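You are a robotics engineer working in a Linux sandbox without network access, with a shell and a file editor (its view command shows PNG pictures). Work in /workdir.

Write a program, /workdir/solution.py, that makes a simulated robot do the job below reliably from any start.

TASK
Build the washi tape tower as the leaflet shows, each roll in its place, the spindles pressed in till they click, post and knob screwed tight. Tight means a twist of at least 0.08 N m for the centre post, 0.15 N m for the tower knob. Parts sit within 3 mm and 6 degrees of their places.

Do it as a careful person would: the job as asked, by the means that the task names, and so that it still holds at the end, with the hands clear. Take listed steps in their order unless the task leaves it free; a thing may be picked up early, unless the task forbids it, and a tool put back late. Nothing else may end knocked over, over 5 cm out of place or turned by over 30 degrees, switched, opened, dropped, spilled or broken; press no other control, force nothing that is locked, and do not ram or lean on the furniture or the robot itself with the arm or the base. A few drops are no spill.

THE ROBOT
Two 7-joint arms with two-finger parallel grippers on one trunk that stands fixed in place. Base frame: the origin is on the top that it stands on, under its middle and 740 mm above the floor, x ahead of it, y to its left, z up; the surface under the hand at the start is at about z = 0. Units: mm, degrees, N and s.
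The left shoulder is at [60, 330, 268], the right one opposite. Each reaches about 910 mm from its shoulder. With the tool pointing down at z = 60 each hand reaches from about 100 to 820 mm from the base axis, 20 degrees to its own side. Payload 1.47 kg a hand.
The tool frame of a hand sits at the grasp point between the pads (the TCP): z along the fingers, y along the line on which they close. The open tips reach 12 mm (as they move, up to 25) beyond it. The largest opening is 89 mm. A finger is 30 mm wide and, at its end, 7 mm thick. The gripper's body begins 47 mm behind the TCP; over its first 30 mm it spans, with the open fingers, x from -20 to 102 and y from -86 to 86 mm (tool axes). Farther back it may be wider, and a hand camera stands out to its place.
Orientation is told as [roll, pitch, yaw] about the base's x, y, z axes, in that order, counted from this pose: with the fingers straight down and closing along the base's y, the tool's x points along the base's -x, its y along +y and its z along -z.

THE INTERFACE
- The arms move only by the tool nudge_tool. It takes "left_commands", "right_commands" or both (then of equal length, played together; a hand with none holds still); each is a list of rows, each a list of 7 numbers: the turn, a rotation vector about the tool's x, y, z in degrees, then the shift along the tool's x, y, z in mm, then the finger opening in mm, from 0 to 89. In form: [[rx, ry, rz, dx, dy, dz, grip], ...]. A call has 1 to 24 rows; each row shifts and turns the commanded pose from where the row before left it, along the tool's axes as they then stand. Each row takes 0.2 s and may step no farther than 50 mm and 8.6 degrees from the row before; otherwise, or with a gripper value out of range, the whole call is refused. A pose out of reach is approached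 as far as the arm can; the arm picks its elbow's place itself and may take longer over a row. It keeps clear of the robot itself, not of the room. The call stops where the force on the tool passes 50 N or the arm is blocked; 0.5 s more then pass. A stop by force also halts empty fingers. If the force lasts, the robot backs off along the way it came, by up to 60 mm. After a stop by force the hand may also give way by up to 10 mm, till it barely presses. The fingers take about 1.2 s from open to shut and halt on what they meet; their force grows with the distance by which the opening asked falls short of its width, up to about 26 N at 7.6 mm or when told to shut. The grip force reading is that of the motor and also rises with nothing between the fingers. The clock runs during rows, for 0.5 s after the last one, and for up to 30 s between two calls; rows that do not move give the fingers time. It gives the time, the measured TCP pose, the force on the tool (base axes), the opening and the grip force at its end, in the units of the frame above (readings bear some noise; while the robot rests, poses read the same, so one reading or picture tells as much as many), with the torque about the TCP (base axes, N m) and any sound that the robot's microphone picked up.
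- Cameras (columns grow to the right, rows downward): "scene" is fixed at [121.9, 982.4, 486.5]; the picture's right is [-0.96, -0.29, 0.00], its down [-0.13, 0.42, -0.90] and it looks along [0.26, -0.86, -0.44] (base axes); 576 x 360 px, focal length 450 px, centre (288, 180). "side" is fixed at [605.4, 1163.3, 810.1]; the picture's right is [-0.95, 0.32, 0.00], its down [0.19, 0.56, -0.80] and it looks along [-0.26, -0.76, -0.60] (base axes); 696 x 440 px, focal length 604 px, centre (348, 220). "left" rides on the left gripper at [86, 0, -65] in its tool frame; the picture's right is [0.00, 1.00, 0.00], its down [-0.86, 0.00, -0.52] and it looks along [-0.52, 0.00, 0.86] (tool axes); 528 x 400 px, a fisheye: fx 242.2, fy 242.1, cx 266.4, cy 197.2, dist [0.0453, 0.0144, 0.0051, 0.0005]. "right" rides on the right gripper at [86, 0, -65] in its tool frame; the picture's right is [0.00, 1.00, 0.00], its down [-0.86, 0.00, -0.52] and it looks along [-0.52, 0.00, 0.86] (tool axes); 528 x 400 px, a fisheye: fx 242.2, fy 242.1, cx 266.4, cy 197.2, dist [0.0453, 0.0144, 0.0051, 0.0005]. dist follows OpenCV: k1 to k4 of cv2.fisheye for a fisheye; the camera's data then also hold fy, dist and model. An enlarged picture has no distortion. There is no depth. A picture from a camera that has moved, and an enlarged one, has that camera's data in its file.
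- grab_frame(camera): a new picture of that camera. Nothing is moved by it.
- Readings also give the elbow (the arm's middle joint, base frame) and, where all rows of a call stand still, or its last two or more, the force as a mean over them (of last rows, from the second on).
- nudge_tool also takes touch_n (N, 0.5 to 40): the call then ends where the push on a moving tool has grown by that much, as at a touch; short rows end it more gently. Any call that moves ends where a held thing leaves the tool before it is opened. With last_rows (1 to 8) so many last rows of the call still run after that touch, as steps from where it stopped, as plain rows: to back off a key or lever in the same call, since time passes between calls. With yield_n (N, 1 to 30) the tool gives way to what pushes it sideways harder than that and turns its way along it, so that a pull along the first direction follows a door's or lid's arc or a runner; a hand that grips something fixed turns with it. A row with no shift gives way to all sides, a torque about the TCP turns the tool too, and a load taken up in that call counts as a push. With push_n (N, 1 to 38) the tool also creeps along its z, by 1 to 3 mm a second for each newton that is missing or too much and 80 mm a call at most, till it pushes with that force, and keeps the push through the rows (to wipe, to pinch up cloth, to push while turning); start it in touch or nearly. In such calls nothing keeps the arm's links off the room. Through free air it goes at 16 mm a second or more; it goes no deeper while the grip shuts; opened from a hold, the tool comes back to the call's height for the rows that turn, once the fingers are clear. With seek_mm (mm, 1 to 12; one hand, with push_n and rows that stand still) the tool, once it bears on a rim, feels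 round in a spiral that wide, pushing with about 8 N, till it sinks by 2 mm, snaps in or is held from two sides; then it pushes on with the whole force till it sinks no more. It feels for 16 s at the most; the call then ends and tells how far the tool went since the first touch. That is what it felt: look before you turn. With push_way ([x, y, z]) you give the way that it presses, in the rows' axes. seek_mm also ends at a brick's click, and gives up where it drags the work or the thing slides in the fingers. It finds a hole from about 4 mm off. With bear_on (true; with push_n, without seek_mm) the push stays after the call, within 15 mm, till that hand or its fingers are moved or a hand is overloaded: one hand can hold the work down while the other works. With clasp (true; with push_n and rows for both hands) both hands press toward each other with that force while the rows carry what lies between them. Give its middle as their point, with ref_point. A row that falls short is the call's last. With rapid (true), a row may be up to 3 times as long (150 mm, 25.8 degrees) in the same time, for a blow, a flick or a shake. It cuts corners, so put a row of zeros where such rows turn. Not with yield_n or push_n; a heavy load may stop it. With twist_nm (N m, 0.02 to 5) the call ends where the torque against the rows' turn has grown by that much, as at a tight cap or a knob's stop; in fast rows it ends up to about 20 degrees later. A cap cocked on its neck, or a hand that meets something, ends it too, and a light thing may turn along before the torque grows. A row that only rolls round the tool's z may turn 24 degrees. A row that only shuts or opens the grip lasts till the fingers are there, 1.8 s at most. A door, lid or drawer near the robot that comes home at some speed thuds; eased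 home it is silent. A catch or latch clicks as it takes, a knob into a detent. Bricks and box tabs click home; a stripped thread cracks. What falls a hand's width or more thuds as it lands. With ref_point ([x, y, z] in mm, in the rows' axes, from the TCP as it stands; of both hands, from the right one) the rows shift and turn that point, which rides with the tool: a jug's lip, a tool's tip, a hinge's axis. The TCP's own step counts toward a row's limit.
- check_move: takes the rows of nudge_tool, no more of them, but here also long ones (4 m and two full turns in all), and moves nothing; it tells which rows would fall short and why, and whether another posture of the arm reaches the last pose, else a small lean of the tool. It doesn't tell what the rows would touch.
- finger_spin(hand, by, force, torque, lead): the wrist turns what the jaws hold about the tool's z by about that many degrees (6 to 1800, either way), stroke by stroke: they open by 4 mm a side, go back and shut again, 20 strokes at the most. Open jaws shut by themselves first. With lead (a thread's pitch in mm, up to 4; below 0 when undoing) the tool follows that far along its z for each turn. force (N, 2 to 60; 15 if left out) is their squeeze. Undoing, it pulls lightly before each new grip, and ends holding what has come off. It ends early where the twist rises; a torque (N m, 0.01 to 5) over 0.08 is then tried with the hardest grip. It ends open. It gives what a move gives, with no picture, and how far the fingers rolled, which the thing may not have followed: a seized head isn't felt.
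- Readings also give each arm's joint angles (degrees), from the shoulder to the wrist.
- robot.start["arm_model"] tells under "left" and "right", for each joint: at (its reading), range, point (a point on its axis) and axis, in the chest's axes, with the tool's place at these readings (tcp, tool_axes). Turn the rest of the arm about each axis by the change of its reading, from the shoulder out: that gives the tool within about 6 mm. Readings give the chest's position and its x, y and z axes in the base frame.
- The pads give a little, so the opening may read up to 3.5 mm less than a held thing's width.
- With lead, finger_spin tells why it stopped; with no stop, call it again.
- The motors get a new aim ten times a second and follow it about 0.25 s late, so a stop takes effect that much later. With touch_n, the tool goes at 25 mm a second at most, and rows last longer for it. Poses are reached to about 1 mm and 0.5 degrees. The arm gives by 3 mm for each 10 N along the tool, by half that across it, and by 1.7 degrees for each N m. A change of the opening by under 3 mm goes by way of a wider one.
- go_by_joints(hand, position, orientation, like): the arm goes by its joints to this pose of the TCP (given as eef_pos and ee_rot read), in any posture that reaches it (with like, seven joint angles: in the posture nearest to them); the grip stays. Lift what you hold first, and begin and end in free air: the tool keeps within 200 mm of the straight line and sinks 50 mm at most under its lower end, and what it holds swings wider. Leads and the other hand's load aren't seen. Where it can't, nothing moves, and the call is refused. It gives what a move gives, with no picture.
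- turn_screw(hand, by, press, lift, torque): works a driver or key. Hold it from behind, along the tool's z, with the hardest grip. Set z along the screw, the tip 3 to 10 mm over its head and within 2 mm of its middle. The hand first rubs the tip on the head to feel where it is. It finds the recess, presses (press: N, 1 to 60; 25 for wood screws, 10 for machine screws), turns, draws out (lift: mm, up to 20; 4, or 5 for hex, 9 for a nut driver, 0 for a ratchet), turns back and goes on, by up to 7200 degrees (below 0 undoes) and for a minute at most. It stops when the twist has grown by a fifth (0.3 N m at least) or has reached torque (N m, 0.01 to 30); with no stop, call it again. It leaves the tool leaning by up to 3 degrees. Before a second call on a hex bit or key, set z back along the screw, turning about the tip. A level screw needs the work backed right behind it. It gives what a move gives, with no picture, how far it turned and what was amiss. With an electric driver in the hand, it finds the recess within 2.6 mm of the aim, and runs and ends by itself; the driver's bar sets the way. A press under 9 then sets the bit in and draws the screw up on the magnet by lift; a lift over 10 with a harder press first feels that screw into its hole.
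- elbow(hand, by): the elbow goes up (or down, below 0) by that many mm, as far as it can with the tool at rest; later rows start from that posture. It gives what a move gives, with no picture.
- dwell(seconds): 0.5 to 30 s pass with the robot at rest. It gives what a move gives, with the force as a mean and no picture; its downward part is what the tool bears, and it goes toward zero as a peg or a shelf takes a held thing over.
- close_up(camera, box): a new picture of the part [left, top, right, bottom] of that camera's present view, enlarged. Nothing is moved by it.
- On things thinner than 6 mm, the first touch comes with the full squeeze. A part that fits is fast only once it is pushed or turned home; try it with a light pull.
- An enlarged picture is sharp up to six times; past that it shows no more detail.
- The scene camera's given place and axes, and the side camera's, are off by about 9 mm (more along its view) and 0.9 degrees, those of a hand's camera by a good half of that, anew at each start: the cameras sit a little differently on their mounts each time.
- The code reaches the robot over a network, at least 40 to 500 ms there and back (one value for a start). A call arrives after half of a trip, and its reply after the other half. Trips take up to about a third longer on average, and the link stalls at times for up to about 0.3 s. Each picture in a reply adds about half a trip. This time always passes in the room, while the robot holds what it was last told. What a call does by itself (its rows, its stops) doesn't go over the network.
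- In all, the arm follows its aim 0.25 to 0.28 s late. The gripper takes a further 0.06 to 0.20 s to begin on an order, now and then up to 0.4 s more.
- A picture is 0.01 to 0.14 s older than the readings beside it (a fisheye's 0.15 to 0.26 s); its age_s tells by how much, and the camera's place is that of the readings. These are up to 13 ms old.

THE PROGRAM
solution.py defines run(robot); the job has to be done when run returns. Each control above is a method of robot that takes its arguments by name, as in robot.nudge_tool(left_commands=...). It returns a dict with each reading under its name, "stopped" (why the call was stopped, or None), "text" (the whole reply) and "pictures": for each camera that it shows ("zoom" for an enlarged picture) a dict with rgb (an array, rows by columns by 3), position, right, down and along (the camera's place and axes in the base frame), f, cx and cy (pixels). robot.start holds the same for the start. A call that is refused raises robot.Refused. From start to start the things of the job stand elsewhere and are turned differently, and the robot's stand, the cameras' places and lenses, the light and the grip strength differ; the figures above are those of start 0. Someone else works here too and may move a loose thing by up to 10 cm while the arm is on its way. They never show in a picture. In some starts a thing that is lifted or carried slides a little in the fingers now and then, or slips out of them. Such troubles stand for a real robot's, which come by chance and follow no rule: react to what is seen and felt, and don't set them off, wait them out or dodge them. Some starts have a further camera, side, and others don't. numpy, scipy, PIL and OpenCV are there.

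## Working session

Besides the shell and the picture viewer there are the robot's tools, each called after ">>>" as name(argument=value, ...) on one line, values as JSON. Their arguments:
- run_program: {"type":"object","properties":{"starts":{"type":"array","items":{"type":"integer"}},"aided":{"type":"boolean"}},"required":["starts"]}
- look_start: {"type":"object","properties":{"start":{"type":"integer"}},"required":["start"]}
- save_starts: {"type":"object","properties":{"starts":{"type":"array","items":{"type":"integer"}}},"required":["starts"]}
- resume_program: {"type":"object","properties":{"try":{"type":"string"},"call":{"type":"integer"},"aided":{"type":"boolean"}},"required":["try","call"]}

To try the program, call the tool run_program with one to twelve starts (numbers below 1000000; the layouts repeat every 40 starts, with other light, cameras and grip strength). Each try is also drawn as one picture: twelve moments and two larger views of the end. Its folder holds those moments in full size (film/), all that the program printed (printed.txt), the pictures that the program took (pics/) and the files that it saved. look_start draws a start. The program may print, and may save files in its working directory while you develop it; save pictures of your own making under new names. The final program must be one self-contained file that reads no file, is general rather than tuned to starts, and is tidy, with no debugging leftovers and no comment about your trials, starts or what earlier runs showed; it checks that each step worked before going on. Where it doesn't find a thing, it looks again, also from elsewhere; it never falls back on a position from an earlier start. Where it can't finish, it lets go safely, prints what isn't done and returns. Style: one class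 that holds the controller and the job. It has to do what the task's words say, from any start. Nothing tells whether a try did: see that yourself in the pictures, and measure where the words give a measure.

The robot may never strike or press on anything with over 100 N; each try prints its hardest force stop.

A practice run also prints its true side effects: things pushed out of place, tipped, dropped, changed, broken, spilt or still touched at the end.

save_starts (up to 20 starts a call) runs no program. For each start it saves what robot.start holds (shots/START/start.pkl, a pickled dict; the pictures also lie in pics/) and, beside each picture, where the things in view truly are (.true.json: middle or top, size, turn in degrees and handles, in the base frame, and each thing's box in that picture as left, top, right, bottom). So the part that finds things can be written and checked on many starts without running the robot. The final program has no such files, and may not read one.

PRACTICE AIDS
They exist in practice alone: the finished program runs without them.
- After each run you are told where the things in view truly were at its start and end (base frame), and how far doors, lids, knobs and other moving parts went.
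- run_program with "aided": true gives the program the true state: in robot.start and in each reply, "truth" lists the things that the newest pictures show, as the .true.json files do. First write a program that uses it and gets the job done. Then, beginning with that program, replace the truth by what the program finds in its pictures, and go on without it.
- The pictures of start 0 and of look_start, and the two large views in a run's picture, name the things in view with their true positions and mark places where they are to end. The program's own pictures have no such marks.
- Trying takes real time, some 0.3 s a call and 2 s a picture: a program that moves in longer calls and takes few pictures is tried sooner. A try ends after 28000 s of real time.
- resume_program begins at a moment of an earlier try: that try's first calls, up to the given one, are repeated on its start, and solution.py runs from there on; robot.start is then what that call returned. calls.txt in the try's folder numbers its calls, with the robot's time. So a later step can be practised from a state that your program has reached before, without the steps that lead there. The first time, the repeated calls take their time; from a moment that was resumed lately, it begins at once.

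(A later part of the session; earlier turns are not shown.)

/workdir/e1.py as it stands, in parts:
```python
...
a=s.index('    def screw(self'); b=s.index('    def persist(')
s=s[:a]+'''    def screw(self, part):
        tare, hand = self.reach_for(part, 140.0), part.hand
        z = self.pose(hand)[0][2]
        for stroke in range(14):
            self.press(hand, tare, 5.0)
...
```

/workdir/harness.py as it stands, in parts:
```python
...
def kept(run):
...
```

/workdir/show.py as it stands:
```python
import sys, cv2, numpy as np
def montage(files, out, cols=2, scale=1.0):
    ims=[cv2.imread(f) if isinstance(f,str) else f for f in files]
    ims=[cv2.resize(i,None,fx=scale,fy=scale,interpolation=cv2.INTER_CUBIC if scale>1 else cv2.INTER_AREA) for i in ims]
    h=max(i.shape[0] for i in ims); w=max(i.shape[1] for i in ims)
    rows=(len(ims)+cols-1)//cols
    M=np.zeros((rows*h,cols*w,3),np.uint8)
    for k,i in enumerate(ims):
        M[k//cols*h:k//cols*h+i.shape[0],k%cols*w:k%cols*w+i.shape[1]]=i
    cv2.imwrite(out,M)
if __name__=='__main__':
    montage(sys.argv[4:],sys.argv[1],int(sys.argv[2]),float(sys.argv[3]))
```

```bash
cd /workdir && cat parts/70_job.py
```

```text
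    # ------------------------------------------------------------------ handling a part

    def hold(self, part):
        """Notes how a part lies in its hand."""
        pos, rot = self.pose(part.hand)
        part.in_hand = rot.T @ (part.pos - pos), rot.T @ part.rot

    def holds(self, part):
        return part.hand is not None and abs(self.gap(part.hand) - part.width) < 5.0

    def track(self, part):
        """Brings the place of a held part up to date."""
        pos, rot = self.pose(part.hand)
        part.pos, part.rot = pos + rot @ part.in_hand[0], rot @ part.in_hand[1]
        if not self.holds(part):
            raise RuntimeError("it is not in the fingers")

    def descend(self, hand, z, limit):
        """Lowers the tool to a height. Returns False if it touches something before that."""
        tare = self.force(hand)
        for _ in range(4):
            before = self.pose(hand)[0][2]
            if not self.shift(hand, (z - self.arms[hand].aim[0][2]) * UP, step=5.0, touch_n=limit):
                return True
            self.follow(hand, [], rest=3)
            self.log("touch", self.pose(hand)[0], self.force(hand) - tare)
            if (self.force(hand) - tare)[2] > 1.2 or self.pose(hand)[0][2] > before - 0.4:
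                break
        return False

    def close_in(self, hand, pos):
        """Lowers the open fingers round a part."""
        self.descend(hand, pos[2] + 6.0, 4.0)
        if self.pose(hand)[0][2] < pos[2] + 9.0:
            self.shift(hand, pos - self.pose(hand)[0], step=3.0, rest=3, touch_n=4.0)
        if self.pose(hand)[0][2] > pos[2] + 2.5:
            raise RuntimeError("the fingers met something on their way down")

    def grip(self, part, hand):
        """Shuts the fingers on a part, which they bring into their middle."""
        self.set_grip(hand, 0.0)
        pos, rot = self.pose(hand)
        part.pos = part.pos - rot[:, 1] * (rot[:, 1] @ (part.pos - pos))
        part.hand, part.slid = hand, False
        self.hold(part)
        self.log("gripped", self.gap(hand), self.state[hand + "_grasp_force"], part.in_hand[0])
        self.track(part)

    def ready(self, hand, opening):
        if not self.arms[hand].calibrated:
            self.set_grip(hand, OPEN)
            self.calibrate(hand)
        self.arms[hand].grip = opening

    def grasp(self, part, hand, rot, out):
        """Looks at a part from close by and grips it."""
        self.ready(hand, part.width + 20.0)
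        grasp, turns = part.rot.T @ rot, part.kind == "plate" or part.rot[2, 2] < 0.9
        self.travel(hand, self.grip_pose(part, rot, out) + 55.0 * UP, rot)
        view, seen = self.zoom(hand, [part], 16.0), self.thing(part.kind, part.pos, part.rot)
        quality = self.match([view], [seen], [3, 3, 0.1, 0, 0, 3 * turns], self.things(but=[part]))
        self.log("pick", part.name, seen.pos, seen.pos - part.pos, "q", quality)
        self.keep("pick", [view], [seen])
        if quality < 0.28:
            raise RuntimeError("it is not where it was seen")
        part.pos, part.rot, rot = self.at_height(seen.pos, part.pos[2]), seen.rot, seen.rot @ grasp
        pos = self.grip_pose(part, rot, out)
        self.arrive(hand, [(pos + 45.0 * UP, rot)], rest=3)
        self.close_in(hand, pos)
        self.grip(part, hand)

    def line_up(self, part, foot, rot):
        """The tool pose near these axes that holds a part upright with its foot at a point."""
        offset, held = part.in_hand
        if part.kind == "plate":
            turn = self.heading((self.base.rot.T @ rot @ held)[:, 0])
            rot = self.base.rot @ self.turn(UP * 120.0 * np.round(turn / 120.0)) @ held.T
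        else:
            tilt = np.degrees(np.cross((rot @ held)[:, 2], UP))
            rot = self.turn(tilt) @ rot if np.linalg.norm(tilt) > 0.5 else rot
        return foot - rot @ offset, rot

    def carry(self, part, rests, rise):
        """Takes a held part to the best of some poses, so much higher. Returns that pose."""
        found = self.placing(part.hand, part, part.in_hand, rests)
        if not found:
            raise RuntimeError("the hand finds no room to set it down")
        rest, rot = found
        self.travel(part.hand, rest.pos + rise * UP - rot @ part.in_hand[0], rot,
                    130.0 + np.linalg.norm(part.in_hand[0]))
        self.track(part)
        return rest

    def measure_tower(self, view):
        """Finds where the base stands now, which may have been pushed a little or turned."""
        frame, foot, best = self.frame(), self.at_height(self.base.pos, 0.0), (0.0, None)
        for angle in sorted(range(-56, 57, 7), key=abs):
            turn = self.turn(UP * angle)
            seen = [self.thing(thing.kind, foot + turn @ (thing.pos - self.base.pos), turn @ thing.rot)
                    for thing in frame]
            quality = self.match([view], seen, [2.5, 2.5, 0.2, 0, 0, 2], self.things(but=frame))
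            best = max(best, (quality, seen[0]), key=lambda found: found[0])
            if quality > 0.52:
                break
        self.log("  tower", best[1] and best[1].pos, best[1] and best[1].pos - self.base.pos, angle, best[1] and self.heading(best[1].rot[:, 0]), "q", best[0])
        self.base_lost = best[0] < 0.42
        if self.base_lost:
            raise RuntimeError("the base is not where it was seen")
        self.base.pos, self.base.rot = best[1].pos, best[1].rot
        if not self.parts[1].placed:
            self.tell_rings(view, self.base, self.things(but=[self.base]))

    def measure_held(self, view, part, may_slide=True):
        """Finds how a part really lies in the fingers, in which it may have slid or turned."""
        self.track(part)
        others, roll = self.things(but=[part]), 0.5 * (part.kind == "plate")
        axes = self.tool(self.heading(view.tool[1][:, 1]) + 90.0)
        best = self.thing(part.kind, part.pos, part.rot)
        least = self.match([view], [best], [0.8 if may_slide else 1.5, 0.4, 0.05, 0.2, 0.4 if may_slide else 0.8, roll], others, axes)
        self.log("     held", axes.T @ (best.pos - part.pos), self.turn_vector(axes.T @ best.rot @ part.rot.T @ axes), least)
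        if least < 0.3:
            best = part
        for drop, spread in ((0.0, 2.0), (7.0, 2.0), (14.0, 2.0), (21.0, 2.0), (4.0, 6.0)) if may_slide else ():
            seen = self.thing(part.kind, part.pos - drop * UP, part.rot)
            quality = self.match([view], [seen], [spread, 0.4, spread + 1.0, 0.2, spread + 1.0, roll], others, axes)
            turned = np.linalg.norm(self.turn_vector(seen.rot @ part.rot.T))
            if quality > max(least + 0.06, 0.44) and max(part.pos[2] - seen.pos[2], turned) > 4.0:
                best, least, part.slid = seen, quality, True
                self.log("SLID", axes.T @ (best.pos - part.pos), self.turn_vector(axes.T @ best.rot @ part.rot.T @ axes), least)
        part.pos, part.rot = best.pos, best.rot
        self.hold(part)

    def present(self, part):
        """Carries a part over its seat, looks at both and lines them up. Returns the force without a load."""
        hand = part.hand
        self.carry(part, self.seats(part), part.entry + 28.0 - part.height)
        for _ in range(4):
            self.track(part)
            view = self.zoom(hand, [self.base, part])
            self.keep("present", [view], [part] + self.frame())
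            self.measure_held(view, part)
            self.measure_tower(view)
            now, rot = self.arms[hand].aim
            pos, rot = self.line_up(part, self.at_height(self.seat(part), part.entry + 28.0), rot)
            self.arrive(hand, [(pos, rot)], rest=3)
            if np.linalg.norm(pos - now) < 4.0:
                tare = self.force(hand)
                self.descend(hand, pos[2] - 23.0, 3.0)
                return tare
        raise RuntimeError("it does not stay lined up")

    def feel_down(self, part, goal, tare, step=1.6):
        """Lowers a part step by step to goal, giving way sideways. Returns False if it bears on something first."""
        for _ in range(30):
            self.track(part)
            force = self.force(part.hand) - tare
            self.log("     ", part.pos - goal, force)
            if force[2] > 2.2:
                return False
            if part.pos[2] < goal[2] + 0.4:
                return True
            if self.flat(force) > 1.0:
                goal = goal + self.at_height(0.2 * force, 0.0)
            way = np.clip((goal - part.pos) * [0.8, 0.8, 1.0], [-1.6, -1.6, -step], 1.6)
            self.shift(part.hand, way, rest=3)
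        return False

    def press(self, hand, tare, load, steps=12):
        """Presses down with a load, and gives way to what pushes the tool sideways."""
        for _ in range(steps):
            force = self.force(hand) - tare
            self.log("     press", self.pose(hand)[0], force)
            if abs(force[2] - load) < 1.0 + 0.12 * load and self.flat(force) < 1.5 + 0.45 * load:
                return
            self.shift(hand, np.clip((force - load * UP) * [0.13, 0.13, 0.33], -2.0, 2.0), rest=3)

    def enter(self, part, tare):
        """Brings a part into its hole or onto its pins; where it bears on a rim, tries again beside it."""
        hand, rim = part.hand, 88.5 if part.kind == "plate" else part.entry
        for length, heading in PROBES:
            goal = self.at_height(self.seat(part) + length * self.ray(heading), rim - 3.5)
            if part.slid:
                goal = self.at_height(self.seat(part) + 5.0 * self.pose(hand)[1][:, 1], part.entry - 9.0)
            if part.slid or self.force(hand)[2] > tare[2] + 1.2:
                self.shift(hand, 3.0 * UP, rest=0)
                lifted = self.at_height(goal, part.pos[2] + 2.5)
                self.follow(hand, [self.line_up(part, lifted, self.arms[hand].aim[1])], rest=3)
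            if (self.feel_down(part, goal, tare) or part.pos[2] < rim - 2.0) and not part.slid:
                return
            self.log("contact", length, heading, part.slid, part.pos - self.seat(part), part.entry - part.height)
            if part.slid or part.pos[2] > part.entry + 0.7:
                part.pos, part.slid = self.at_height(part.pos, part.entry), False
                self.hold(part)
            view = self.zoom(hand, [self.base, part])
            self.keep("contact", [view], [part] + self.frame())
            self.measure_held(view, part, False)
            self.measure_tower(view)
        raise RuntimeError("it does not go in")

    def rise(self, hand):
        pos, rot = self.arms[hand].aim
        self.follow(hand, [(pos + 16.0 * UP, rot)], step=8.0, rest=0)
        self.follow(hand, [(self.at_height(pos, max(pos[2] + 50.0, 160.0)), rot)])

    def release(self, part):
        """Opens the fingers a little and takes the hand up and away."""
        hand, part.hand = part.hand, None
        self.set_grip(hand, part.width + 10.0)
        self.rise(hand)

    def put_down(self, part, rests):
        """Sets a held part down on the table."""
        hand = part.hand
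        rest = self.carry(part, rests, 40.0)
        self.measure_held(self.zoom(hand, [part], 16.0), part)
        pos, rot = self.arms[hand].aim
        if rest.rot[2, 2] > 0.9 and part.kind != "plate":
            pos, rot = self.line_up(part, rest.pos + 40.0 * UP, rot)
        self.arrive(hand, [(pos - 15.0 * UP, rot)], rest=3)
        tare = self.force(hand)
        self.descend(hand, pos[2] - 38.0, 3.0)
        self.press(hand, tare, 2.5, 6)
        self.press(hand, tare, 0.5, 3)
        self.track(part)
        self.log("put down", part.name, part.pos - rest.pos, part.rot[:, 2])
        part.pos, part.rot = self.at_height(part.pos, rest.pos[2]), rest.rot
        self.release(part)

    # ------------------------------------------------------------------ the steps of the job

    def take(self, part):
        """Picks a part up so that it can be fitted; stands it up or moves it first where need be."""
        for _ in range(4):
            if part.pos is None:
                self.seek(part)
            if part.rot[2, 2] > 0.9:
                ways = [(self.seats, LEANS), (self.stands, LEANS)]
            else:
                ways = [(self.stands, (-45.0, -55.0)), (self.beds, (0.0,))]
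            for poses, leans in ways:
                rests = poses(part)
                grip = self.plan(part, rests, leans)
                if grip:
                    break
            else:
                raise RuntimeError("no hand gets at it")
            self.grasp(part, *grip)
            self.shift(part.hand, 20.0 * UP, step=7.0, rest=0)
            self.track(part)
            if poses == self.seats:
                return
            self.put_down(part, rests)
        raise RuntimeError("no hand can take it to its seat")

    def insert(self, part):
        """Sets a held part onto its seat and lets go."""
        hand, tare = part.hand, self.present(part)
        if "roll" in part.kind:
            if self.feel_down(part, self.at_height(self.seat(part), 75.0), tare, 3.5):
                lowest = max(part.height + 0.5, 45.0 + part.pos[2] - self.pose(hand)[0][2])
                self.feel_down(part, self.at_height(self.seat(part), lowest), tare, 9.0)
            if part.pos[2] > 76.0:
                raise RuntimeError("it does not go over the spindle")
            part.placed = True
        else:
            self.enter(part, tare)
            part.placed = True
            for load in (5.0, 9.0, 14.0) if part.kind == "spindle" else (3.0,):
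                self.press(hand, tare, load)
                if not self.loose_spindles():
                    break
            self.press(hand, tare, 0.0)
            self.track(part)
            if part.kind == "spindle" and self.loose_spindles() and part.pos[2] > part.entry - 4.0:
                part.placed = False
                raise RuntimeError("it does not go into its socket")
        self.log("seated", part.pos - self.seat(part), self.loose_spindles())
        self.release(part)

    def spindles(self):
        return [part for part in self.parts if part.kind == "spindle" and part.placed]

    def loose_spindles(self):
        """How many of the spindles in the base have not been heard to click in."""
        return max(len(self.spindles()) - self.clicks, 0)

    def roll(self, hand):
        return self.wrist_angles(hand, *self.arms[hand].aim)[1]

    def spin(self, hand, roll, speed, lead=0.0, **guard):
        """Rolls the upright tool, and lets it follow a thread of this lead. Returns why it stopped."""
        (pos, rot), angle = self.arms[hand].aim, roll - self.roll(hand)
        poses = [(pos + UP * lead * part / 360.0, self.turn(UP * part) @ rot) for part in angle * np.arange(1, 4) / 3]
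        return self.follow(hand, poses, spin=speed, rest=0, **guard)

    def reach_for(self, part, roll):
        """Takes hold of a part on its seat from straight above. Returns the force without a load."""
        standing = SimpleNamespace(**vars(part))
        standing.pos, standing.rot = self.seat(part), self.base.rot
        for hand in self.hands_over(standing.pos):
            rot = self.tool(self.heading(standing.pos - self.arms[hand].shoulder) + roll)
            if self.reachable(hand, self.grip_pose(standing, rot, np.zeros(3)), rot):
                break
        else:
            raise RuntimeError("no hand can get straight over it")
        self.ready(hand, part.width + 12.0)
        self.travel(hand, self.grip_pose(standing, rot, np.zeros(3)) + 55.0 * UP, rot)
        standing.pos = self.seat(part) + self.check(part) * UP
        standing.pos[:2] = self.seat(part)[:2]
        self.close_in(hand, self.grip_pose(standing, rot, np.zeros(3)))
        tare = self.force(hand)
        self.grip(part, hand)
        self.follow(hand, [], rest=3)
        return tare

    def regrip(self, part, roll, z):
        """Lets go, rolls the hand and takes hold again at a height. Returns the force without a load."""
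        hand = part.hand
        self.follow(hand, [(self.pose(hand)[0], self.arms[hand].aim[1])], rest=0)
        self.set_grip(hand, part.width + 9.0)
        self.spin(hand, roll, 20.0)
        self.shift(hand, (z - self.pose(hand)[0][2]) * UP, rest=3)
        tare = self.force(hand)
        self.set_grip(hand, 0.0)
        self.follow(hand, [], rest=3)
        self.track(part)
        return tare

    def screw(self, part):
        """Screws a part down, stroke by stroke, till more twist than the task asks for is felt twice."""
        tare, hand = self.reach_for(part, 140.0), part.hand
        z, aim, felt = self.pose(hand)[0][2], 0.0, 0
        for stroke in range(30):
            self.press(hand, tare, 8.0 if aim else 5.0)
            before = self.roll(hand)
            if aim:
                stopped = self.spin(hand, before - 22.0, 1.0, twist_nm=aim)
                if stopped:
                    felt += 1
                elif aim > TIGHT[part.kind] + 0.035:
                    aim -= 0.01
                else:
                    aim, felt = 0.0, 0
            else:
                stopped = self.spin(hand, -140.0, 5.0, 1.0, twist_nm=0.06)
                aim = TIGHT[part.kind] + 0.06 if stopped else 0.0
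            self.log("stroke", stroke, before - self.roll(hand), bool(stopped), "aim", aim, self.pose(hand)[0], z, self.force(hand) - tare, self.state[hand + "_moment"][2], self.loose_spindles())
            z += (self.roll(hand) - before) / 360.0
            self.base.pos = self.at_height(self.pose(hand)[0], 0.0)
            if felt == 2:
                part.fast = True
                return self.press(hand, tare, 0.0)
            if self.roll(hand) < -110.0 or self.pose(hand)[0][2] < z - 2.5:
                tare = self.regrip(part, 140.0, z)
        raise RuntimeError("it does not get tight")

    def steady(self, hand):
        """Holds the base down with the shut fingers of a hand, from the side and between two spindles."""
        options, shoulder = [], self.arms[hand].shoulder
        others, cloud = self.things(but=[self.base]), self.hand_points(0.0)
        for out in -SOCKETS @ self.base.rot.T / 46.0:
            for swing, lean, side in product((0.0, -20.0, 20.0), (55.0, 45.0), (90.0, -90.0)):
                rot = self.tool(self.heading(out) + swing, lean) @ self.turn(UP * side)
                pos = self.base.pos + 60.0 * out + 21.0 * UP - self.tips(0.0) * rot[:, 2]
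                wrist = pos - WRIST * rot[:, 2]
                room = min(self.clearance(pos + cloud @ rot.T, others), 12.0)
                ease = min(self.flat(wrist - shoulder) - 230.0, 720.0 - self.flat(wrist - shoulder), 80.0)
                apart = self.flat(wrist - self.arms[self.other(hand)].shoulder)
                if room > 3.0 and ease > 0.0 and abs(self.wrist_angles(hand, pos, rot)[1]) < 160.0:
                    options.append((room + 0.1 * ease + 0.03 * apart - 0.1 * abs(swing), pos, rot))
        for _, pos, rot in sorted(options, key=lambda option: -option[0])[:8]:
            if self.reachable(hand, pos + 10.0 * UP - 70.0 * rot[:, 2], rot):
                break
        else:
            raise RuntimeError("the other hand does not get at the base")
        self.arms[hand].grip = 0.0
        self.travel(hand, pos + 10.0 * UP - 70.0 * rot[:, 2], rot)
        self.arrive(hand, [(pos + 10.0 * UP, rot)], step=12.0, rest=3)
        tare = self.force(hand)
        self.descend(hand, pos[2] - 3.0, 3.0)
        self.press(hand, tare, 14.0)
        self.log("steady", hand, self.pose(hand)[0], pos, self.force(hand) - tare, len(options))
        self.arms[hand].parked = self.arms[hand].steadies = True

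    def unhand(self):
        """Takes the hand that holds the base down off it."""
        for hand, arm in self.arms.items():
            if arm.steadies:
                pos, rot = arm.aim
                self.follow(hand, [(pos + 14.0 * UP, rot), (pos + 14.0 * UP - 80.0 * rot[:, 2], rot)], step=12.0)
                arm.parked = arm.steadies = False

    def loosen(self, part):
        """Undoes a screwed part by most of a turn."""
        tare, hand = self.reach_for(part, -120.0), part.hand
        part.fast = False
        self.press(hand, tare, 6.0)
        self.spin(hand, 120.0, 5.0, 1.0)
        self.base.pos = self.at_height(self.pose(hand)[0], 0.0)
        self.press(hand, tare, 0.0)
        self.release(part)

    def press_home(self, spindle, load):
        """Presses with shut fingers on a spindle, or on the plate where it lies on it."""
        for hand, about in ((hand, about) for hand in self.hands_over(self.base.pos) for about in (0.0, 180.0)):
            out = self.seat(spindle) - self.base.pos
            rot = self.tool(self.heading(out) + about)
            pos = self.at_height(self.base.pos + 0.9 * out, 93.0 + self.tips(0.0))
            if abs(self.wrist_angles(hand, pos, rot)[1]) < 150.0 and self.reachable(hand, pos, rot):
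                break
        else:
            raise RuntimeError("no hand can get straight over a spindle")
        self.ready(hand, 0.0)
        before = self.seat(spindle)
        self.travel(hand, pos + 42.0 * UP, rot, 160.0)
        self.measure_tower(self.zoom(hand, self.frame()))
        self.arrive(hand, [(self.at_height(pos + self.seat(spindle) - before, pos[2] + 10.0), rot)], rest=3)
        tare = self.force(hand)
        self.descend(hand, pos[2], 3.0)
        self.press(hand, tare, load)
        self.press(hand, tare, 0.0, 4)
        self.rise(hand)

    def mend_spindles(self):
        """Presses on the spindles in turn, with the knob undone and harder each round, till all have clicked in."""
        if self.parts[-1].fast:
            self.loosen(self.parts[-1])
        for load in (5.0, 9.0, 14.0):
            for spindle in sorted(self.spindles(), key=lambda part: self.flat(self.seat(part) - self.pose(self.hand)[0])):
                self.press_home(spindle, load)
                self.log("pressed", spindle.name, load, self.loose_spindles())
                if not self.loose_spindles():
                    return
        raise RuntimeError("a spindle does not click in")

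    def height_over_seat(self, part, least):
        """Looks for a part on the tower, if need be from other sides. Returns how high it sits, or None."""
        hand = self.hand
        azimuth = self.heading(self.base.pos - self.arms[hand].shoulder)
        for roll in (None, -110.0, 0.0, 110.0):
            if roll is not None and not self.viewpoint(hand, self.at_height(self.seat(part), 190.0), self.tool(azimuth + roll)):
                continue
            view = self.zoom(hand, self.frame() + [self.thing(part.kind, self.seat(part))])
            self.measure_tower(view)
            seen = self.thing(part.kind, self.seat(part) + (0.0 if part.fast else 3.0) * UP, self.base.rot)
            play = 1.2 if "roll" in part.kind else 0.3
            quality = self.match([view], [seen], [play, play, 2, 0, 0, 0], self.things(but=[part]))
            self.keep("inspect", [view], [seen] + self.frame())
            self.log("inspect", part.name, seen.pos - self.seat(part), "q", quality)
            if quality > least:
                return seen.pos[2] - self.seat(part)[2]
        return None

    def check(self, part):
        """Makes sure that a part is on the tower. Returns its height over its seat."""
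        height = self.height_over_seat(part, 0.36)
        if height is None:
            part.pos, part.placed = self.seat(part), False
            raise RuntimeError("it is not seen on the tower")
        return height

    def recover(self, part):
        """Gets the hand into free air after a mishap and notes what has become of the part."""
        hand = self.hand
        if part.placed or part is self.base or not self.holds(part):
            if part.hand is not None:
                part.pos, part.hand = self.pose(hand)[0], None
            if not part.placed and part.pos is not None:
                part.last_seen, part.pos = part.pos, None
            self.open_up(hand)
        self.rise(hand)
        if self.base_lost:
            self.find_base(hand)
            self.base_lost = False

    def fit(self, part):
        """Does one step of the leaflet, or what is left of it, and checks it."""
        if part.hand and part.mishaps % 2 == 0:
            self.put_down(part, self.stands(part))
        if not part.placed and part.pos is None:
            self.seek(part)
        if not part.placed:
            if not part.hand:
                self.take(part)
            self.insert(part)
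        if self.loose_spindles():
            self.check(part)
            self.mend_spindles()
        if not part.fast:
            self.screw(part)
            self.release(part)
        if self.check(part) > 2.5:
            part.fast = part.kind not in TIGHT
            raise RuntimeError("it is not down on its seat")
        if self.loose_spindles():
            raise RuntimeError("a spindle has popped out")

    def persist(self, step, part):
        """Does a step, and tries again where something goes amiss."""
        for part.mishaps in range(9):
            try:
                if part.mishaps:
                    self.recover(part)
                return step(part)
            except (RuntimeError, self.robot.Refused) as mishap:
                print(f"{part.name}: {mishap}")
                self.log("TROUBLE", part.name, mishap, self.pose(self.hand)[0], self.gap(self.hand), self.loose_spindles())
        raise LookupError(f"the step with the {part.name} keeps failing")

    def prepare(self, base):
        """Finds all parts and makes sure that a hand can stand straight over the base."""
        self.park("right")
        self.park("left")
        self.survey()
        if not self.hands_over(base.pos, 232.0):
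            self.slide(base)

    def slide(self, base):
        """Pinches the base by its stud and slides it to the nearest free place that a hand gets over."""
        rim, others = base.pos + self.circle(74.0, 0.0)[:, :3], self.things(but=[base])
        for way in (length * out for length in range(10, 160, 5) for out in self.ray(np.arange(0.0, 360.0, 10.0))):
            if (self.hands_over(base.pos + way, 238.0)
                    and self.clearance(np.vstack([rim + way / 2.0, rim + way]), others) > 5.0):
                grip = self.plan(base, [self.thing("base", base.pos + way, base.rot)], LEANS)
                if grip:
                    break
        else:
            raise LookupError("there is no room for the base within reach")
        self.grasp(base, *grip)
        self.shift(base.hand, way, step=3.0, rest=3)
        self.track(base)
        self.release(base)
        self.measure_tower(self.zoom(self.hand, [base]))
        if not self.hands_over(base.pos, 225.0):
            raise RuntimeError("it has not followed the hand")

    def leave(self):
        """Sets down what is still held and takes both hands clear."""
        try:
            for part in self.parts:
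                if self.holds(part) and not part.placed:
                    self.rise(part.hand)
                    self.put_down(part, self.stands(part))
        except (RuntimeError, self.robot.Refused) as mishap:
            print(f"Setting down failed: {mishap}")
        self.open_up(self.hand)
        try:
            self.park(self.hand)
        except (RuntimeError, self.robot.Refused) as mishap:
            print(f"Parking failed: {mishap}")

    def build(self):
        """Builds the tower, and tells what is not done if that fails."""
        undone = list(self.parts)
        try:
            self.persist(self.prepare, self.base)
            while undone:
                self.persist(self.fit, undone[0])
                undone.pop(0)
            print("The tower is built.")
        except LookupError as reason:
            print(f"Stopped: {reason}. Not done: {', '.join(part.name for part in undone)}.")
        self.leave()
```

```bash
cd /workdir && awk '$1>=535 && $1<=592' runs/024_start6/log.txt | cut -c1-200; grep -n -E " 9(0[4-9]|1[0-9]|2[0-5])\." runs/024_start6/calls.txt | cut -c1-260 | head -30
```

```text
535 pick spindle in the red ring [360.32 -321.11 -0.07] [-1.01 -0.11 -0.07] q 0.578
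542 gripped 25.700 27.600 [0.26 0.00 70.40]
548      held [-0.74 0.35 0.01] [0.13 -0.10 -0.00] 0.559
548   tower [286.99 -11.32 -0.14] [-0.68 -0.77 -0.14] 0 -38.129 q 0.646
552 HEARD nudge_tool snap
553 touch [245.20 -28.00 101.50] [-1.17 -0.47 -1.12]
556 touch [245.10 -27.70 101.10] [-1.05 0.07 0.02]
558 touch [245.10 -27.70 101.10] [-0.65 -0.26 0.52]
558       [-0.03 0.46 19.19] [-0.65 -0.26 0.52]
559       [-0.01 0.33 19.19] [-1.58 2.01 2.96]
559 contact 0.000 0 False [-0.01 0.33 24.83] 9.000
559      held [1.29 -0.03 0.00] [-0.31 0.87 0.00] 0.473
559   tower [287.96 -10.31 0.32] [0.97 1.01 0.46] 0 -38.199 q 0.641
563       [0.02 0.60 7.00] [0.10 -0.52 -1.76]
564       [-0.87 0.02 5.10] [-0.41 0.16 -1.04]
565       [-0.01 0.29 4.10] [-3.56 -0.57 3.12]
565 contact 0.000 0 False [-0.01 0.29 9.28] 9.000
565      held [1.20 0.27 0.00] [-0.21 1.56 0.00] 0.469
565   tower [288.86 -10.07 0.06] [0.91 0.24 -0.26] 0 -38.598 q 0.641
568       [0.51 0.23 7.41] [0.00 -0.03 -1.83]
570       [-0.59 -0.17 5.32] [-1.45 -0.64 0.05]
571       [-0.23 -0.16 4.22] [-2.36 -0.35 1.16]
572       [0.13 -0.00 3.92] [-2.79 -1.04 3.22]
572 contact 1.100 0 False [0.47 -0.20 9.36] 9.000
572      held [2.07 0.14 0.01] [-0.05 1.59 0.00] 0.455
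572   tower [290.88 -9.61 0.06] [2.02 0.46 0.00] 0 -38.981 q 0.651
575       [0.89 0.57 7.54] [0.43 -0.12 -2.04]
576       [-0.36 -0.44 5.34] [-0.96 -0.38 -0.52]
578       [-0.72 -0.76 4.55] [-2.53 -0.56 0.79]
579       [-0.34 -0.56 4.36] [-4.78 -3.92 7.19]
579 contact 1.100 180 False [-2.14 -0.75 9.79] 9.000
579      held [1.21 -0.22 0.00] [-0.13 1.31 -0.00] 0.464
579   tower [289.60 -9.69 0.15] [-1.28 -0.08 0.09] 0 -39.277 q 0.645
582       [0.50 0.03 6.64] [-0.66 -0.53 -0.64]
583       [-0.30 -0.27 4.94] [-1.52 -0.91 -0.30]
586       [-0.41 -0.24 3.54] [-1.91 -0.24 0.69]
587       [0.07 -0.09 3.54] [-3.28 -1.72 7.18]
587 contact 1.100 60 False [-0.07 0.63 8.88] 9.000
587      held [1.45 -0.05 0.00] [-0.10 1.17 0.00] 0.461
587   tower [290.65 -8.43 0.14] [1.05 1.26 -0.01] 0 -39.585 q 0.646
590       [0.37 -0.55 4.98] [0.20 0.06 -1.84]
591       [-0.40 -0.82 4.00] [-2.06 -0.73 0.62]
592       [0.55 0.14 3.69] [-2.24 -2.34 3.58]
592 contact 1.100 240 False [-0.41 -0.96 9.05] 9.000
592      held [0.81 0.30 0.01] [-0.19 0.69 0.00] 0.470
592   tower [291.19 -9.02 0.27] [0.54 -0.59 0.13] 0 -39.358 q 0.648
554:554 910.3 s nudge_tool
555:555 913.3 s nudge_tool
556:556 913.4 s grab_frame
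557:557 914.3 s nudge_tool
558:558 915.7 s nudge_tool
559:559 919.3 s nudge_tool
560:560 920.8 s nudge_tool
561:561 922.4 s nudge_tool
562:562 923.6 s nudge_tool
563:563 925.0 s nudge_tool
```

```bash
cd /workdir && for s in 9 10 12; do echo "== $s"; grep -E "^[0-9]+ stroke" runs/024_start$s/log.txt | tail -8| cut -c1-200; done; awk '$1>=620 && $1<=655' runs/024_start10/log.txt | cut -c1-200;  awk '$1>=585 && $1<=615' runs/024_start12/log.txt | cut -c1-200
```

```text
== 9
699 stroke 0 279.928 False [407.80 327.50 131.80] 132.800 [-1.01 3.16 4.79] 0.000 0 base -108/0 plat 13/0 post -102/0
723 stroke 1 279.939 False [406.90 326.80 132.40] 132.022 [1.45 -1.45 2.54] 0.010 0 base -108/0 plat 12/0 post -102/0
746 stroke 2 280.023 False [406.80 325.50 131.00] 131.245 [1.00 0.37 0.75] 0.050 0 base -109/0 plat 12/0 post -103/0
770 stroke 3 280.018 False [404.60 324.30 130.30] 130.467 [0.46 0.72 1.36] -0.010 0 base -109/0 plat 12/0 post -103/0
791 stroke 4 280.014 False [403.10 324.10 129.40] 129.689 [-0.14 0.17 -0.70] -0.020 0 base -114/0 plat 6/0 post -108/0
815 stroke 5 280.087 False [403.40 323.20 128.50] 128.911 [1.12 -1.48 1.64] 0.060 0 base -119/0 plat 1/0 post -113/0
837 stroke 6 280.034 False [401.40 322.50 126.00] 128.133 [-0.62 -3.05 3.98] 0.010 0 base -121/0 plat 0/0 post -115/0
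861 stroke 7 211.446 True [400.80 322.10 126.40] 127.355 [-0.20 -0.37 0.22] -0.050 0 base -124/0 plat -4/0 post -118/0
== 10
732 stroke 0 279.904 False [408.60 296.50 130.40] 131.100 [0.37 -2.83 2.62] 0.050 0 base -94/0 plat 146/0 post -102/0
755 stroke 1 280.027 False [409.90 294.80 130.50] 130.322 [2.98 -0.23 1.48] 0.030 0 base -98/0 plat 142/0 post -106/0
780 stroke 2 280.065 False [409.70 293.10 128.80] 129.545 [-1.31 -1.94 2.91] 0.050 0 base -98/0 plat 142/0 post -106/0
805 stroke 3 280.056 False [409.90 291.70 128.40] 128.767 [1.19 0.49 4.31] 0.050 0 base -99/0 plat 142/0 post -107/0
830 stroke 4 280.048 False [409.80 289.90 126.60] 127.989 [-1.24 0.00 3.23] 0.010 0 base -98/0 plat 142/0 post -106/0
856 stroke 5 280.056 False [409.50 288.40 125.90] 127.211 [1.58 1.51 2.72] 0.030 0 base -98/0 plat 142/0 post -106/0
881 stroke 6 280.062 False [409.20 286.10 125.70] 126.433 [1.71 1.48 3.12] 0.020 0 base -98/0 plat 142/0 post -106/0
907 stroke 7 204.539 True [409.20 284.10 125.30] 125.655 [-0.58 -1.50 1.28] -0.070 0 base -97/0 plat 143/0 post -105/0
== 12
759 stroke 0 279.995 False [404.80 283.60 130.30] 131.200 [0.79 -2.55 2.94] 0.000 0 base 179/0 plat 179/0 post -60/0
779 stroke 1 280.008 False [404.10 282.80 129.50] 130.422 [-0.16 -0.71 3.19] 0.040 0 base 178/0 plat 178/0 post -60/0
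800 stroke 2 279.963 False [403.80 281.90 129.30] 129.644 [0.45 -2.35 3.88] -0.010 0 base 177/0 plat 177/0 post -61/0
820 stroke 3 280.034 False [403.20 280.70 127.90] 128.867 [0.68 0.43 1.86] 0.010 0 base 176/0 plat 176/0 post -62/0
842 stroke 4 280.071 False [399.70 279.50 127.10] 128.089 [-4.22 -1.50 6.72] 0.050 0 base 174/0 plat 174/0 post -64/0
864 stroke 5 280.028 False [400.20 278.90 126.10] 127.311 [-0.49 0.53 3.40] -0.010 0 base 172/0 plat 173/0 post -66/0
884 stroke 6 280.021 False [398.20 277.70 126.10] 126.533 [-3.17 0.10 4.67] 0.020 0 base 172/0 plat 172/0 post -67/0
907 stroke 7 202.219 True [397.90 278.00 125.00] 125.755 [0.58 0.75 1.23] -0.060 0 base 172/0 plat 172/0 post -67/0
622       [0.38 -1.17 18.99] [-0.44 -0.34 -0.35]
624       [0.08 -0.17 17.59] [-0.18 0.04 -0.19]
626       [0.18 -0.37 16.69] [-0.60 0.06 -0.45]
627       [0.08 0.63 14.09] [-0.03 -0.02 -0.18]
629       [-0.72 0.23 13.19] [-0.20 -0.11 -0.47]
631       [0.18 -0.17 11.59] [-0.14 -0.05 -0.37]
632       [0.08 -0.17 9.39] [-0.28 -0.20 -0.78]
634       [0.18 -0.27 8.19] [-0.17 -0.16 -0.29]
636       [0.08 -0.27 6.09] [-0.22 0.14 0.02]
638       [-0.22 0.53 4.79] [-0.19 -0.01 -0.05]
639       [-0.02 0.83 2.99] [-0.11 -0.19 -0.46]
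641       [0.18 -0.27 1.79] [-0.62 0.20 -0.38]
643 HEARD nudge_tool pop
643       [0.28 -0.27 0.39] [-0.48 0.39 -0.13]
643      press [437.40 298.50 111.80] [-0.48 0.39 -0.13]
644      press [437.20 298.40 110.60] [-0.14 0.03 -0.43]
646      press [437.00 298.50 109.50] [0.00 0.13 -0.16]
648      press [437.30 298.40 108.50] [-0.31 0.09 -0.43]
650 HEARD nudge_tool snap
650      press [437.10 298.30 107.50] [-0.55 0.13 0.38]
651      press [437.20 298.30 107.30] [-0.19 0.03 2.20]
651      press [437.20 298.30 107.30] [-0.19 0.03 2.20]
653      press [437.00 298.30 107.40] [0.21 -0.24 1.35]
655      press [437.10 298.30 107.40] [0.00 0.27 0.76]
655 seated [-0.07 -0.52 0.19] 0
587      held [-0.89 0.05 -0.01] [-0.02 -0.10 0.25] 0.632
587   tower [405.02 283.51 0.15] [0.13 -0.49 0.12] 0 28.526 q 0.562
591       [-0.72 -0.49 19.01] [-0.58 -0.67 0.83]
592       [0.18 -0.19 17.51] [0.28 -0.40 0.01]
594       [0.12 -0.07 16.26] [-0.07 -0.12 -0.21]
595       [0.32 -0.07 14.16] [-0.15 -0.29 -0.29]
597       [-0.58 0.53 12.86] [0.20 0.02 0.14]
598       [0.02 -0.67 10.86] [0.31 -0.16 0.01]
600       [-0.22 -0.39 9.51] [0.32 -0.62 0.03]
601       [0.32 0.83 7.96] [0.05 -0.18 -0.17]
602       [-0.82 -0.29 6.51] [0.17 -0.35 0.00]
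604       [-0.38 -0.17 5.06] [0.15 -0.16 -0.11]
605       [0.38 0.21 3.01] [-0.24 -0.34 -0.05]
607 HEARD nudge_tool pop
607       [0.58 0.11 1.91] [-0.32 -0.32 0.38]
608       [-0.72 -0.29 0.51] [-0.05 -0.28 0.03]
610       [-0.78 -0.07 -0.64] [0.21 -0.03 -0.15]
610      press [428.80 297.10 110.60] [0.21 -0.03 -0.15]
611      press [428.80 296.90 109.40] [0.27 -0.38 -0.06]
613      press [429.10 297.00 108.40] [0.19 -0.24 -0.21]
614      press [429.00 296.90 107.50] [0.31 -0.06 0.72]
```

```bash
cd /workdir && cat t12.py harness.py
```

```text
from harness import *
K=[k for k in kept('022_start11') if k['tag'].startswith('rung')]
ims=[]
for k in K[:12]+K[14:26]:
    im=(255*(k['views'][0].rgb[...,::-1]/255.)**0.5).astype(np.uint8).copy(); im=cv2.resize(im,(440,440))[60:300]; cv2.putText(im,f"{k['tag']} t{k['time']:.0f}",(5,20),0,.6,(255,255,255),2); ims.append(im)
cv2.imwrite('v/a.png',np.vstack([np.hstack(ims[i:i+4]) for i in range(0,24,4)]))
import pickle,glob,json,numpy as np,cv2,time,types,sys
from types import SimpleNamespace
from show import montage
def load():
    src=''.join(open(f).read() for f in sorted(glob.glob('/workdir/parts/*.py')))
    open('/workdir/built.py','w').write(src)
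    import importlib,built; importlib.reload(built); return built
S=load()
def builder(n=0):
    return S.TowerBuilder(SimpleNamespace(start=pickle.load(open(f'/workdir/shots/{n if n<28 else 0}/start.pkl','rb'))))
def toview(b,p,hand='left',gap=88.8):
    v=b.view(p.get('hand',hand),p); v.tag=p['tag']; v.gap=gap
    if 'rot' in p:
        from lib0 import rmat
        v.tool=(np.array(p['tcp']),rmat(p['rot']))
    else: v.tool=p['tcp']
    return v
def truth(n):
    T={}
    for f in glob.glob(f'/workdir/shots/{n}/pics/*.true.json'):
        for t in json.load(open(f))['things']: T[(t['name'],tuple(t['centre']))]=t
    return list(T.values())
def draw(b,v,things,others=(),k=1,col=(0,255,255)):
    im=cv2.resize(v.rgb[...,::-1],None,fx=k,fy=k,interpolation=cv2.INTER_CUBIC)
    if things:
        P,_=b.outline(v,things,others)
        for u in b.project(v,P): cv2.circle(im,tuple(np.rint((u+.5)*k-.5).astype(int).tolist()),0 if k==1 else 1,col,-1)
    return im
def survey(run,n):
    b=builder(n); V,base,mount=pickle.load(open(f'/workdir/runs/{run}_start{n}/views.pkl','rb')); b.arms['left'].mount=mount; b.base=base
    return b,V,truth(n)
SURV=[('014',19),('015',0),('015',1),('015',7),('015',24)]
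def kept(run):
    f=open(f'/workdir/runs/{run}/kept.pkl','rb'); out=[]
    while True:
        try: k=pickle.load(f)
        except EOFError: break
        for v in k['views']:
            if v.rgb.ndim<3: v.rgb=cv2.imdecode(v.rgb,1)
        out.append(k)
    return out
def restore(k,n=0):
    import copy
    b=builder(n); k=copy.deepcopy({a:c for a,c in k.items() if a!='views'})
    b.base,b.parts,b.sockets,b.fixtures=k['base'],k['parts'],k['sockets'],k['fixtures']
    for h in b.arms: b.arms[h].mount=k['mount'][h]
    b.log=lambda *a:None; b.keep=lambda *a:None
    return b
```

```bash
cd /workdir && cat > t14.py <<'E'
from harness import *
import sys
K=[k for k in kept(sys.argv[1]) if k['tag'].startswith('rung')]
K=[k for k in K if k['things'][0].kind=='knob']
ims=[]
for k in K[:20]:
    im=(255*(k['views'][0].rgb[...,::-1]/255.)**0.5).astype(np.uint8).copy(); im=cv2.resize(im,(440,440))[60:330]; cv2.putText(im,f"{k['tag']} t{k['time']:.0f}",(5,20),0,.6,(255,255,255),2); ims.append(im)
while len(ims)%4: ims.append(ims[0]*0)
cv2.imwrite('v/a.png',np.vstack([np.hstack(ims[i:i+4]) for i in range(0,len(ims),4)]))
E
python3 t14.py 024_start12
```

```text
(no output)
```

View /workdir/v/a.png

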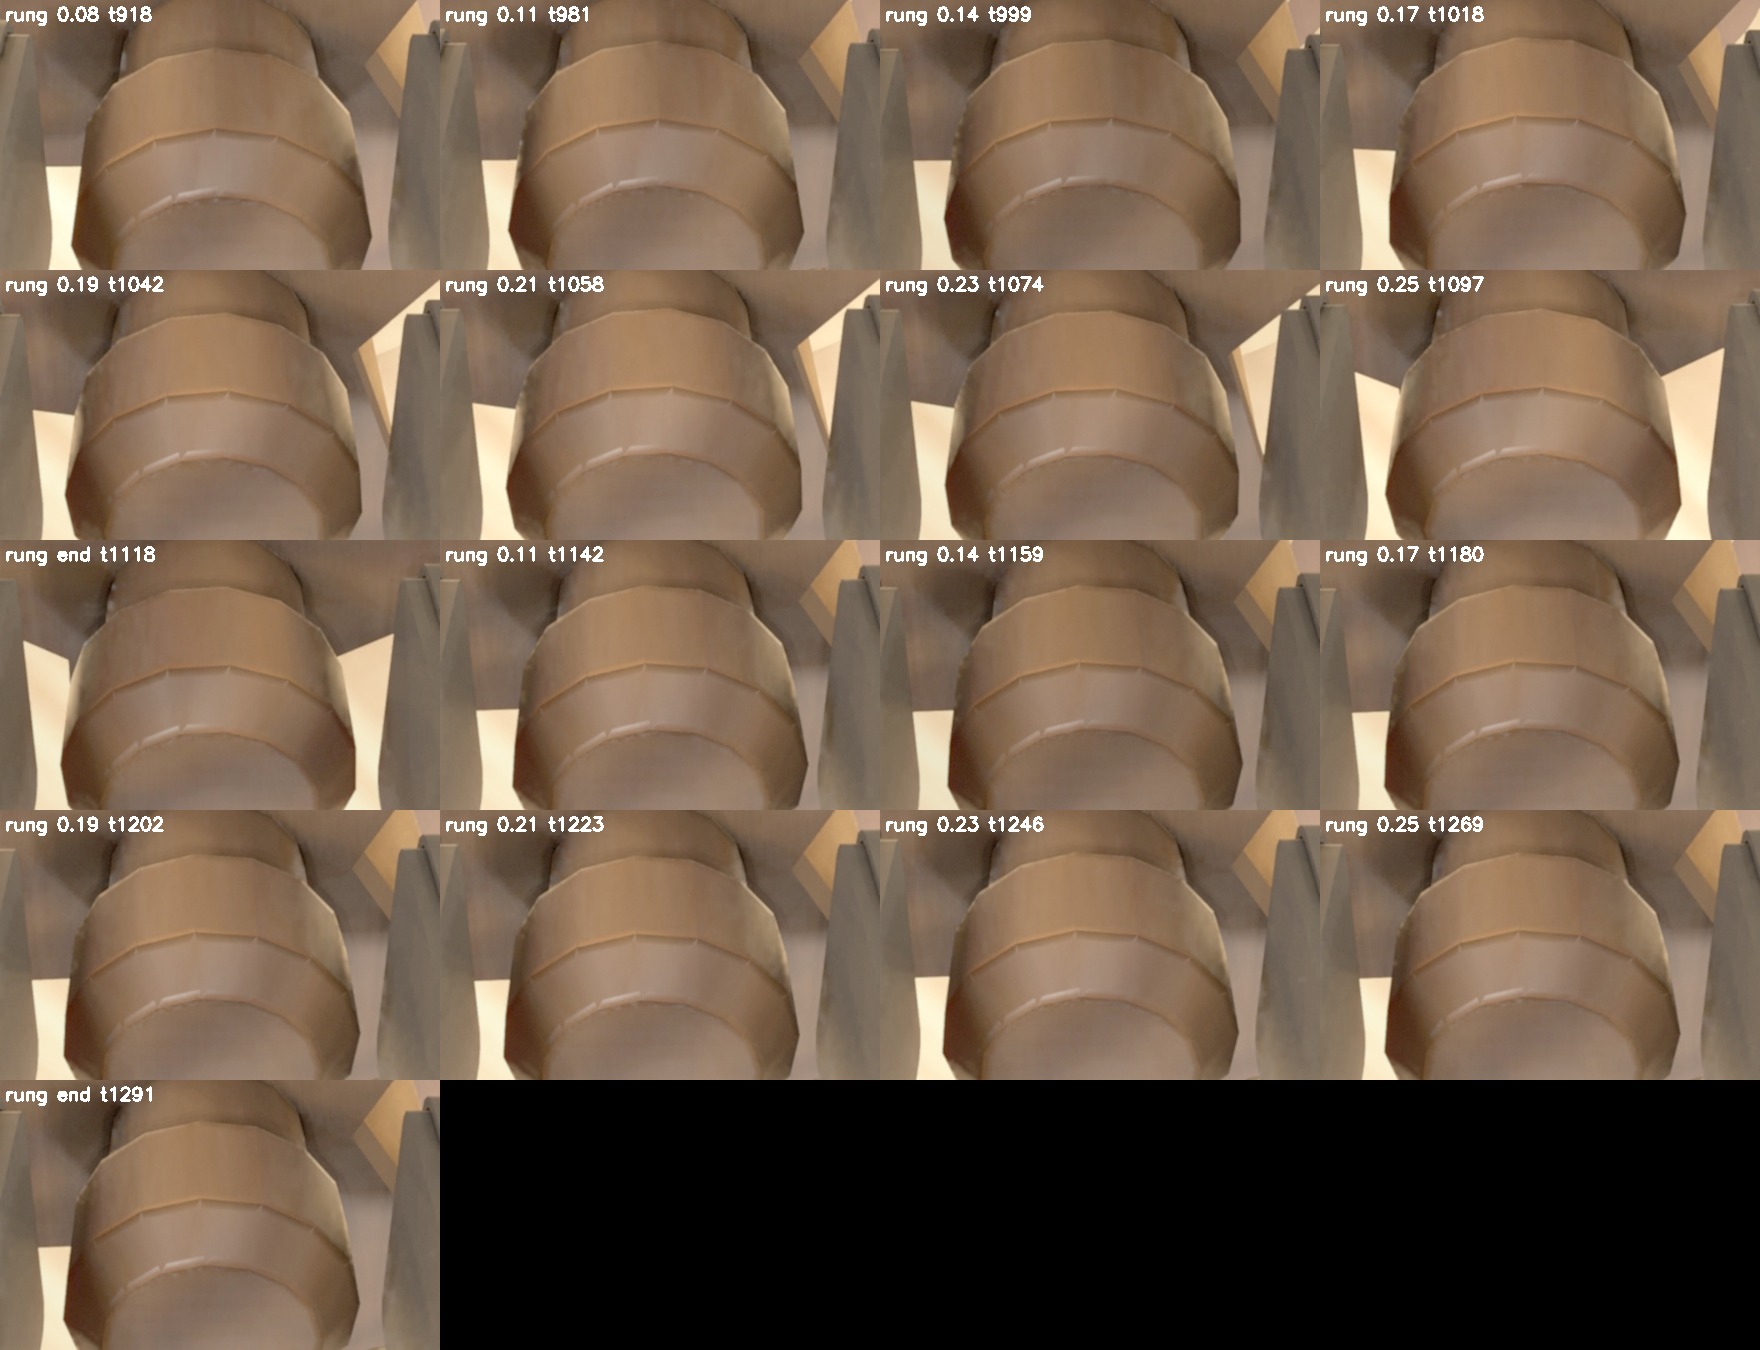

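```bash
cd /workdir && python3 t14.py 024_start10 && cp v/a.png v/b.png && python3 t14.py 024_start9 && python3 -c "
import cv2,numpy as np
cv2.imwrite('v/a.png',np.vstack([cv2.imread('v/b.png'),cv2.imread('v/a.png')]))"
```

```text
(no output)
```

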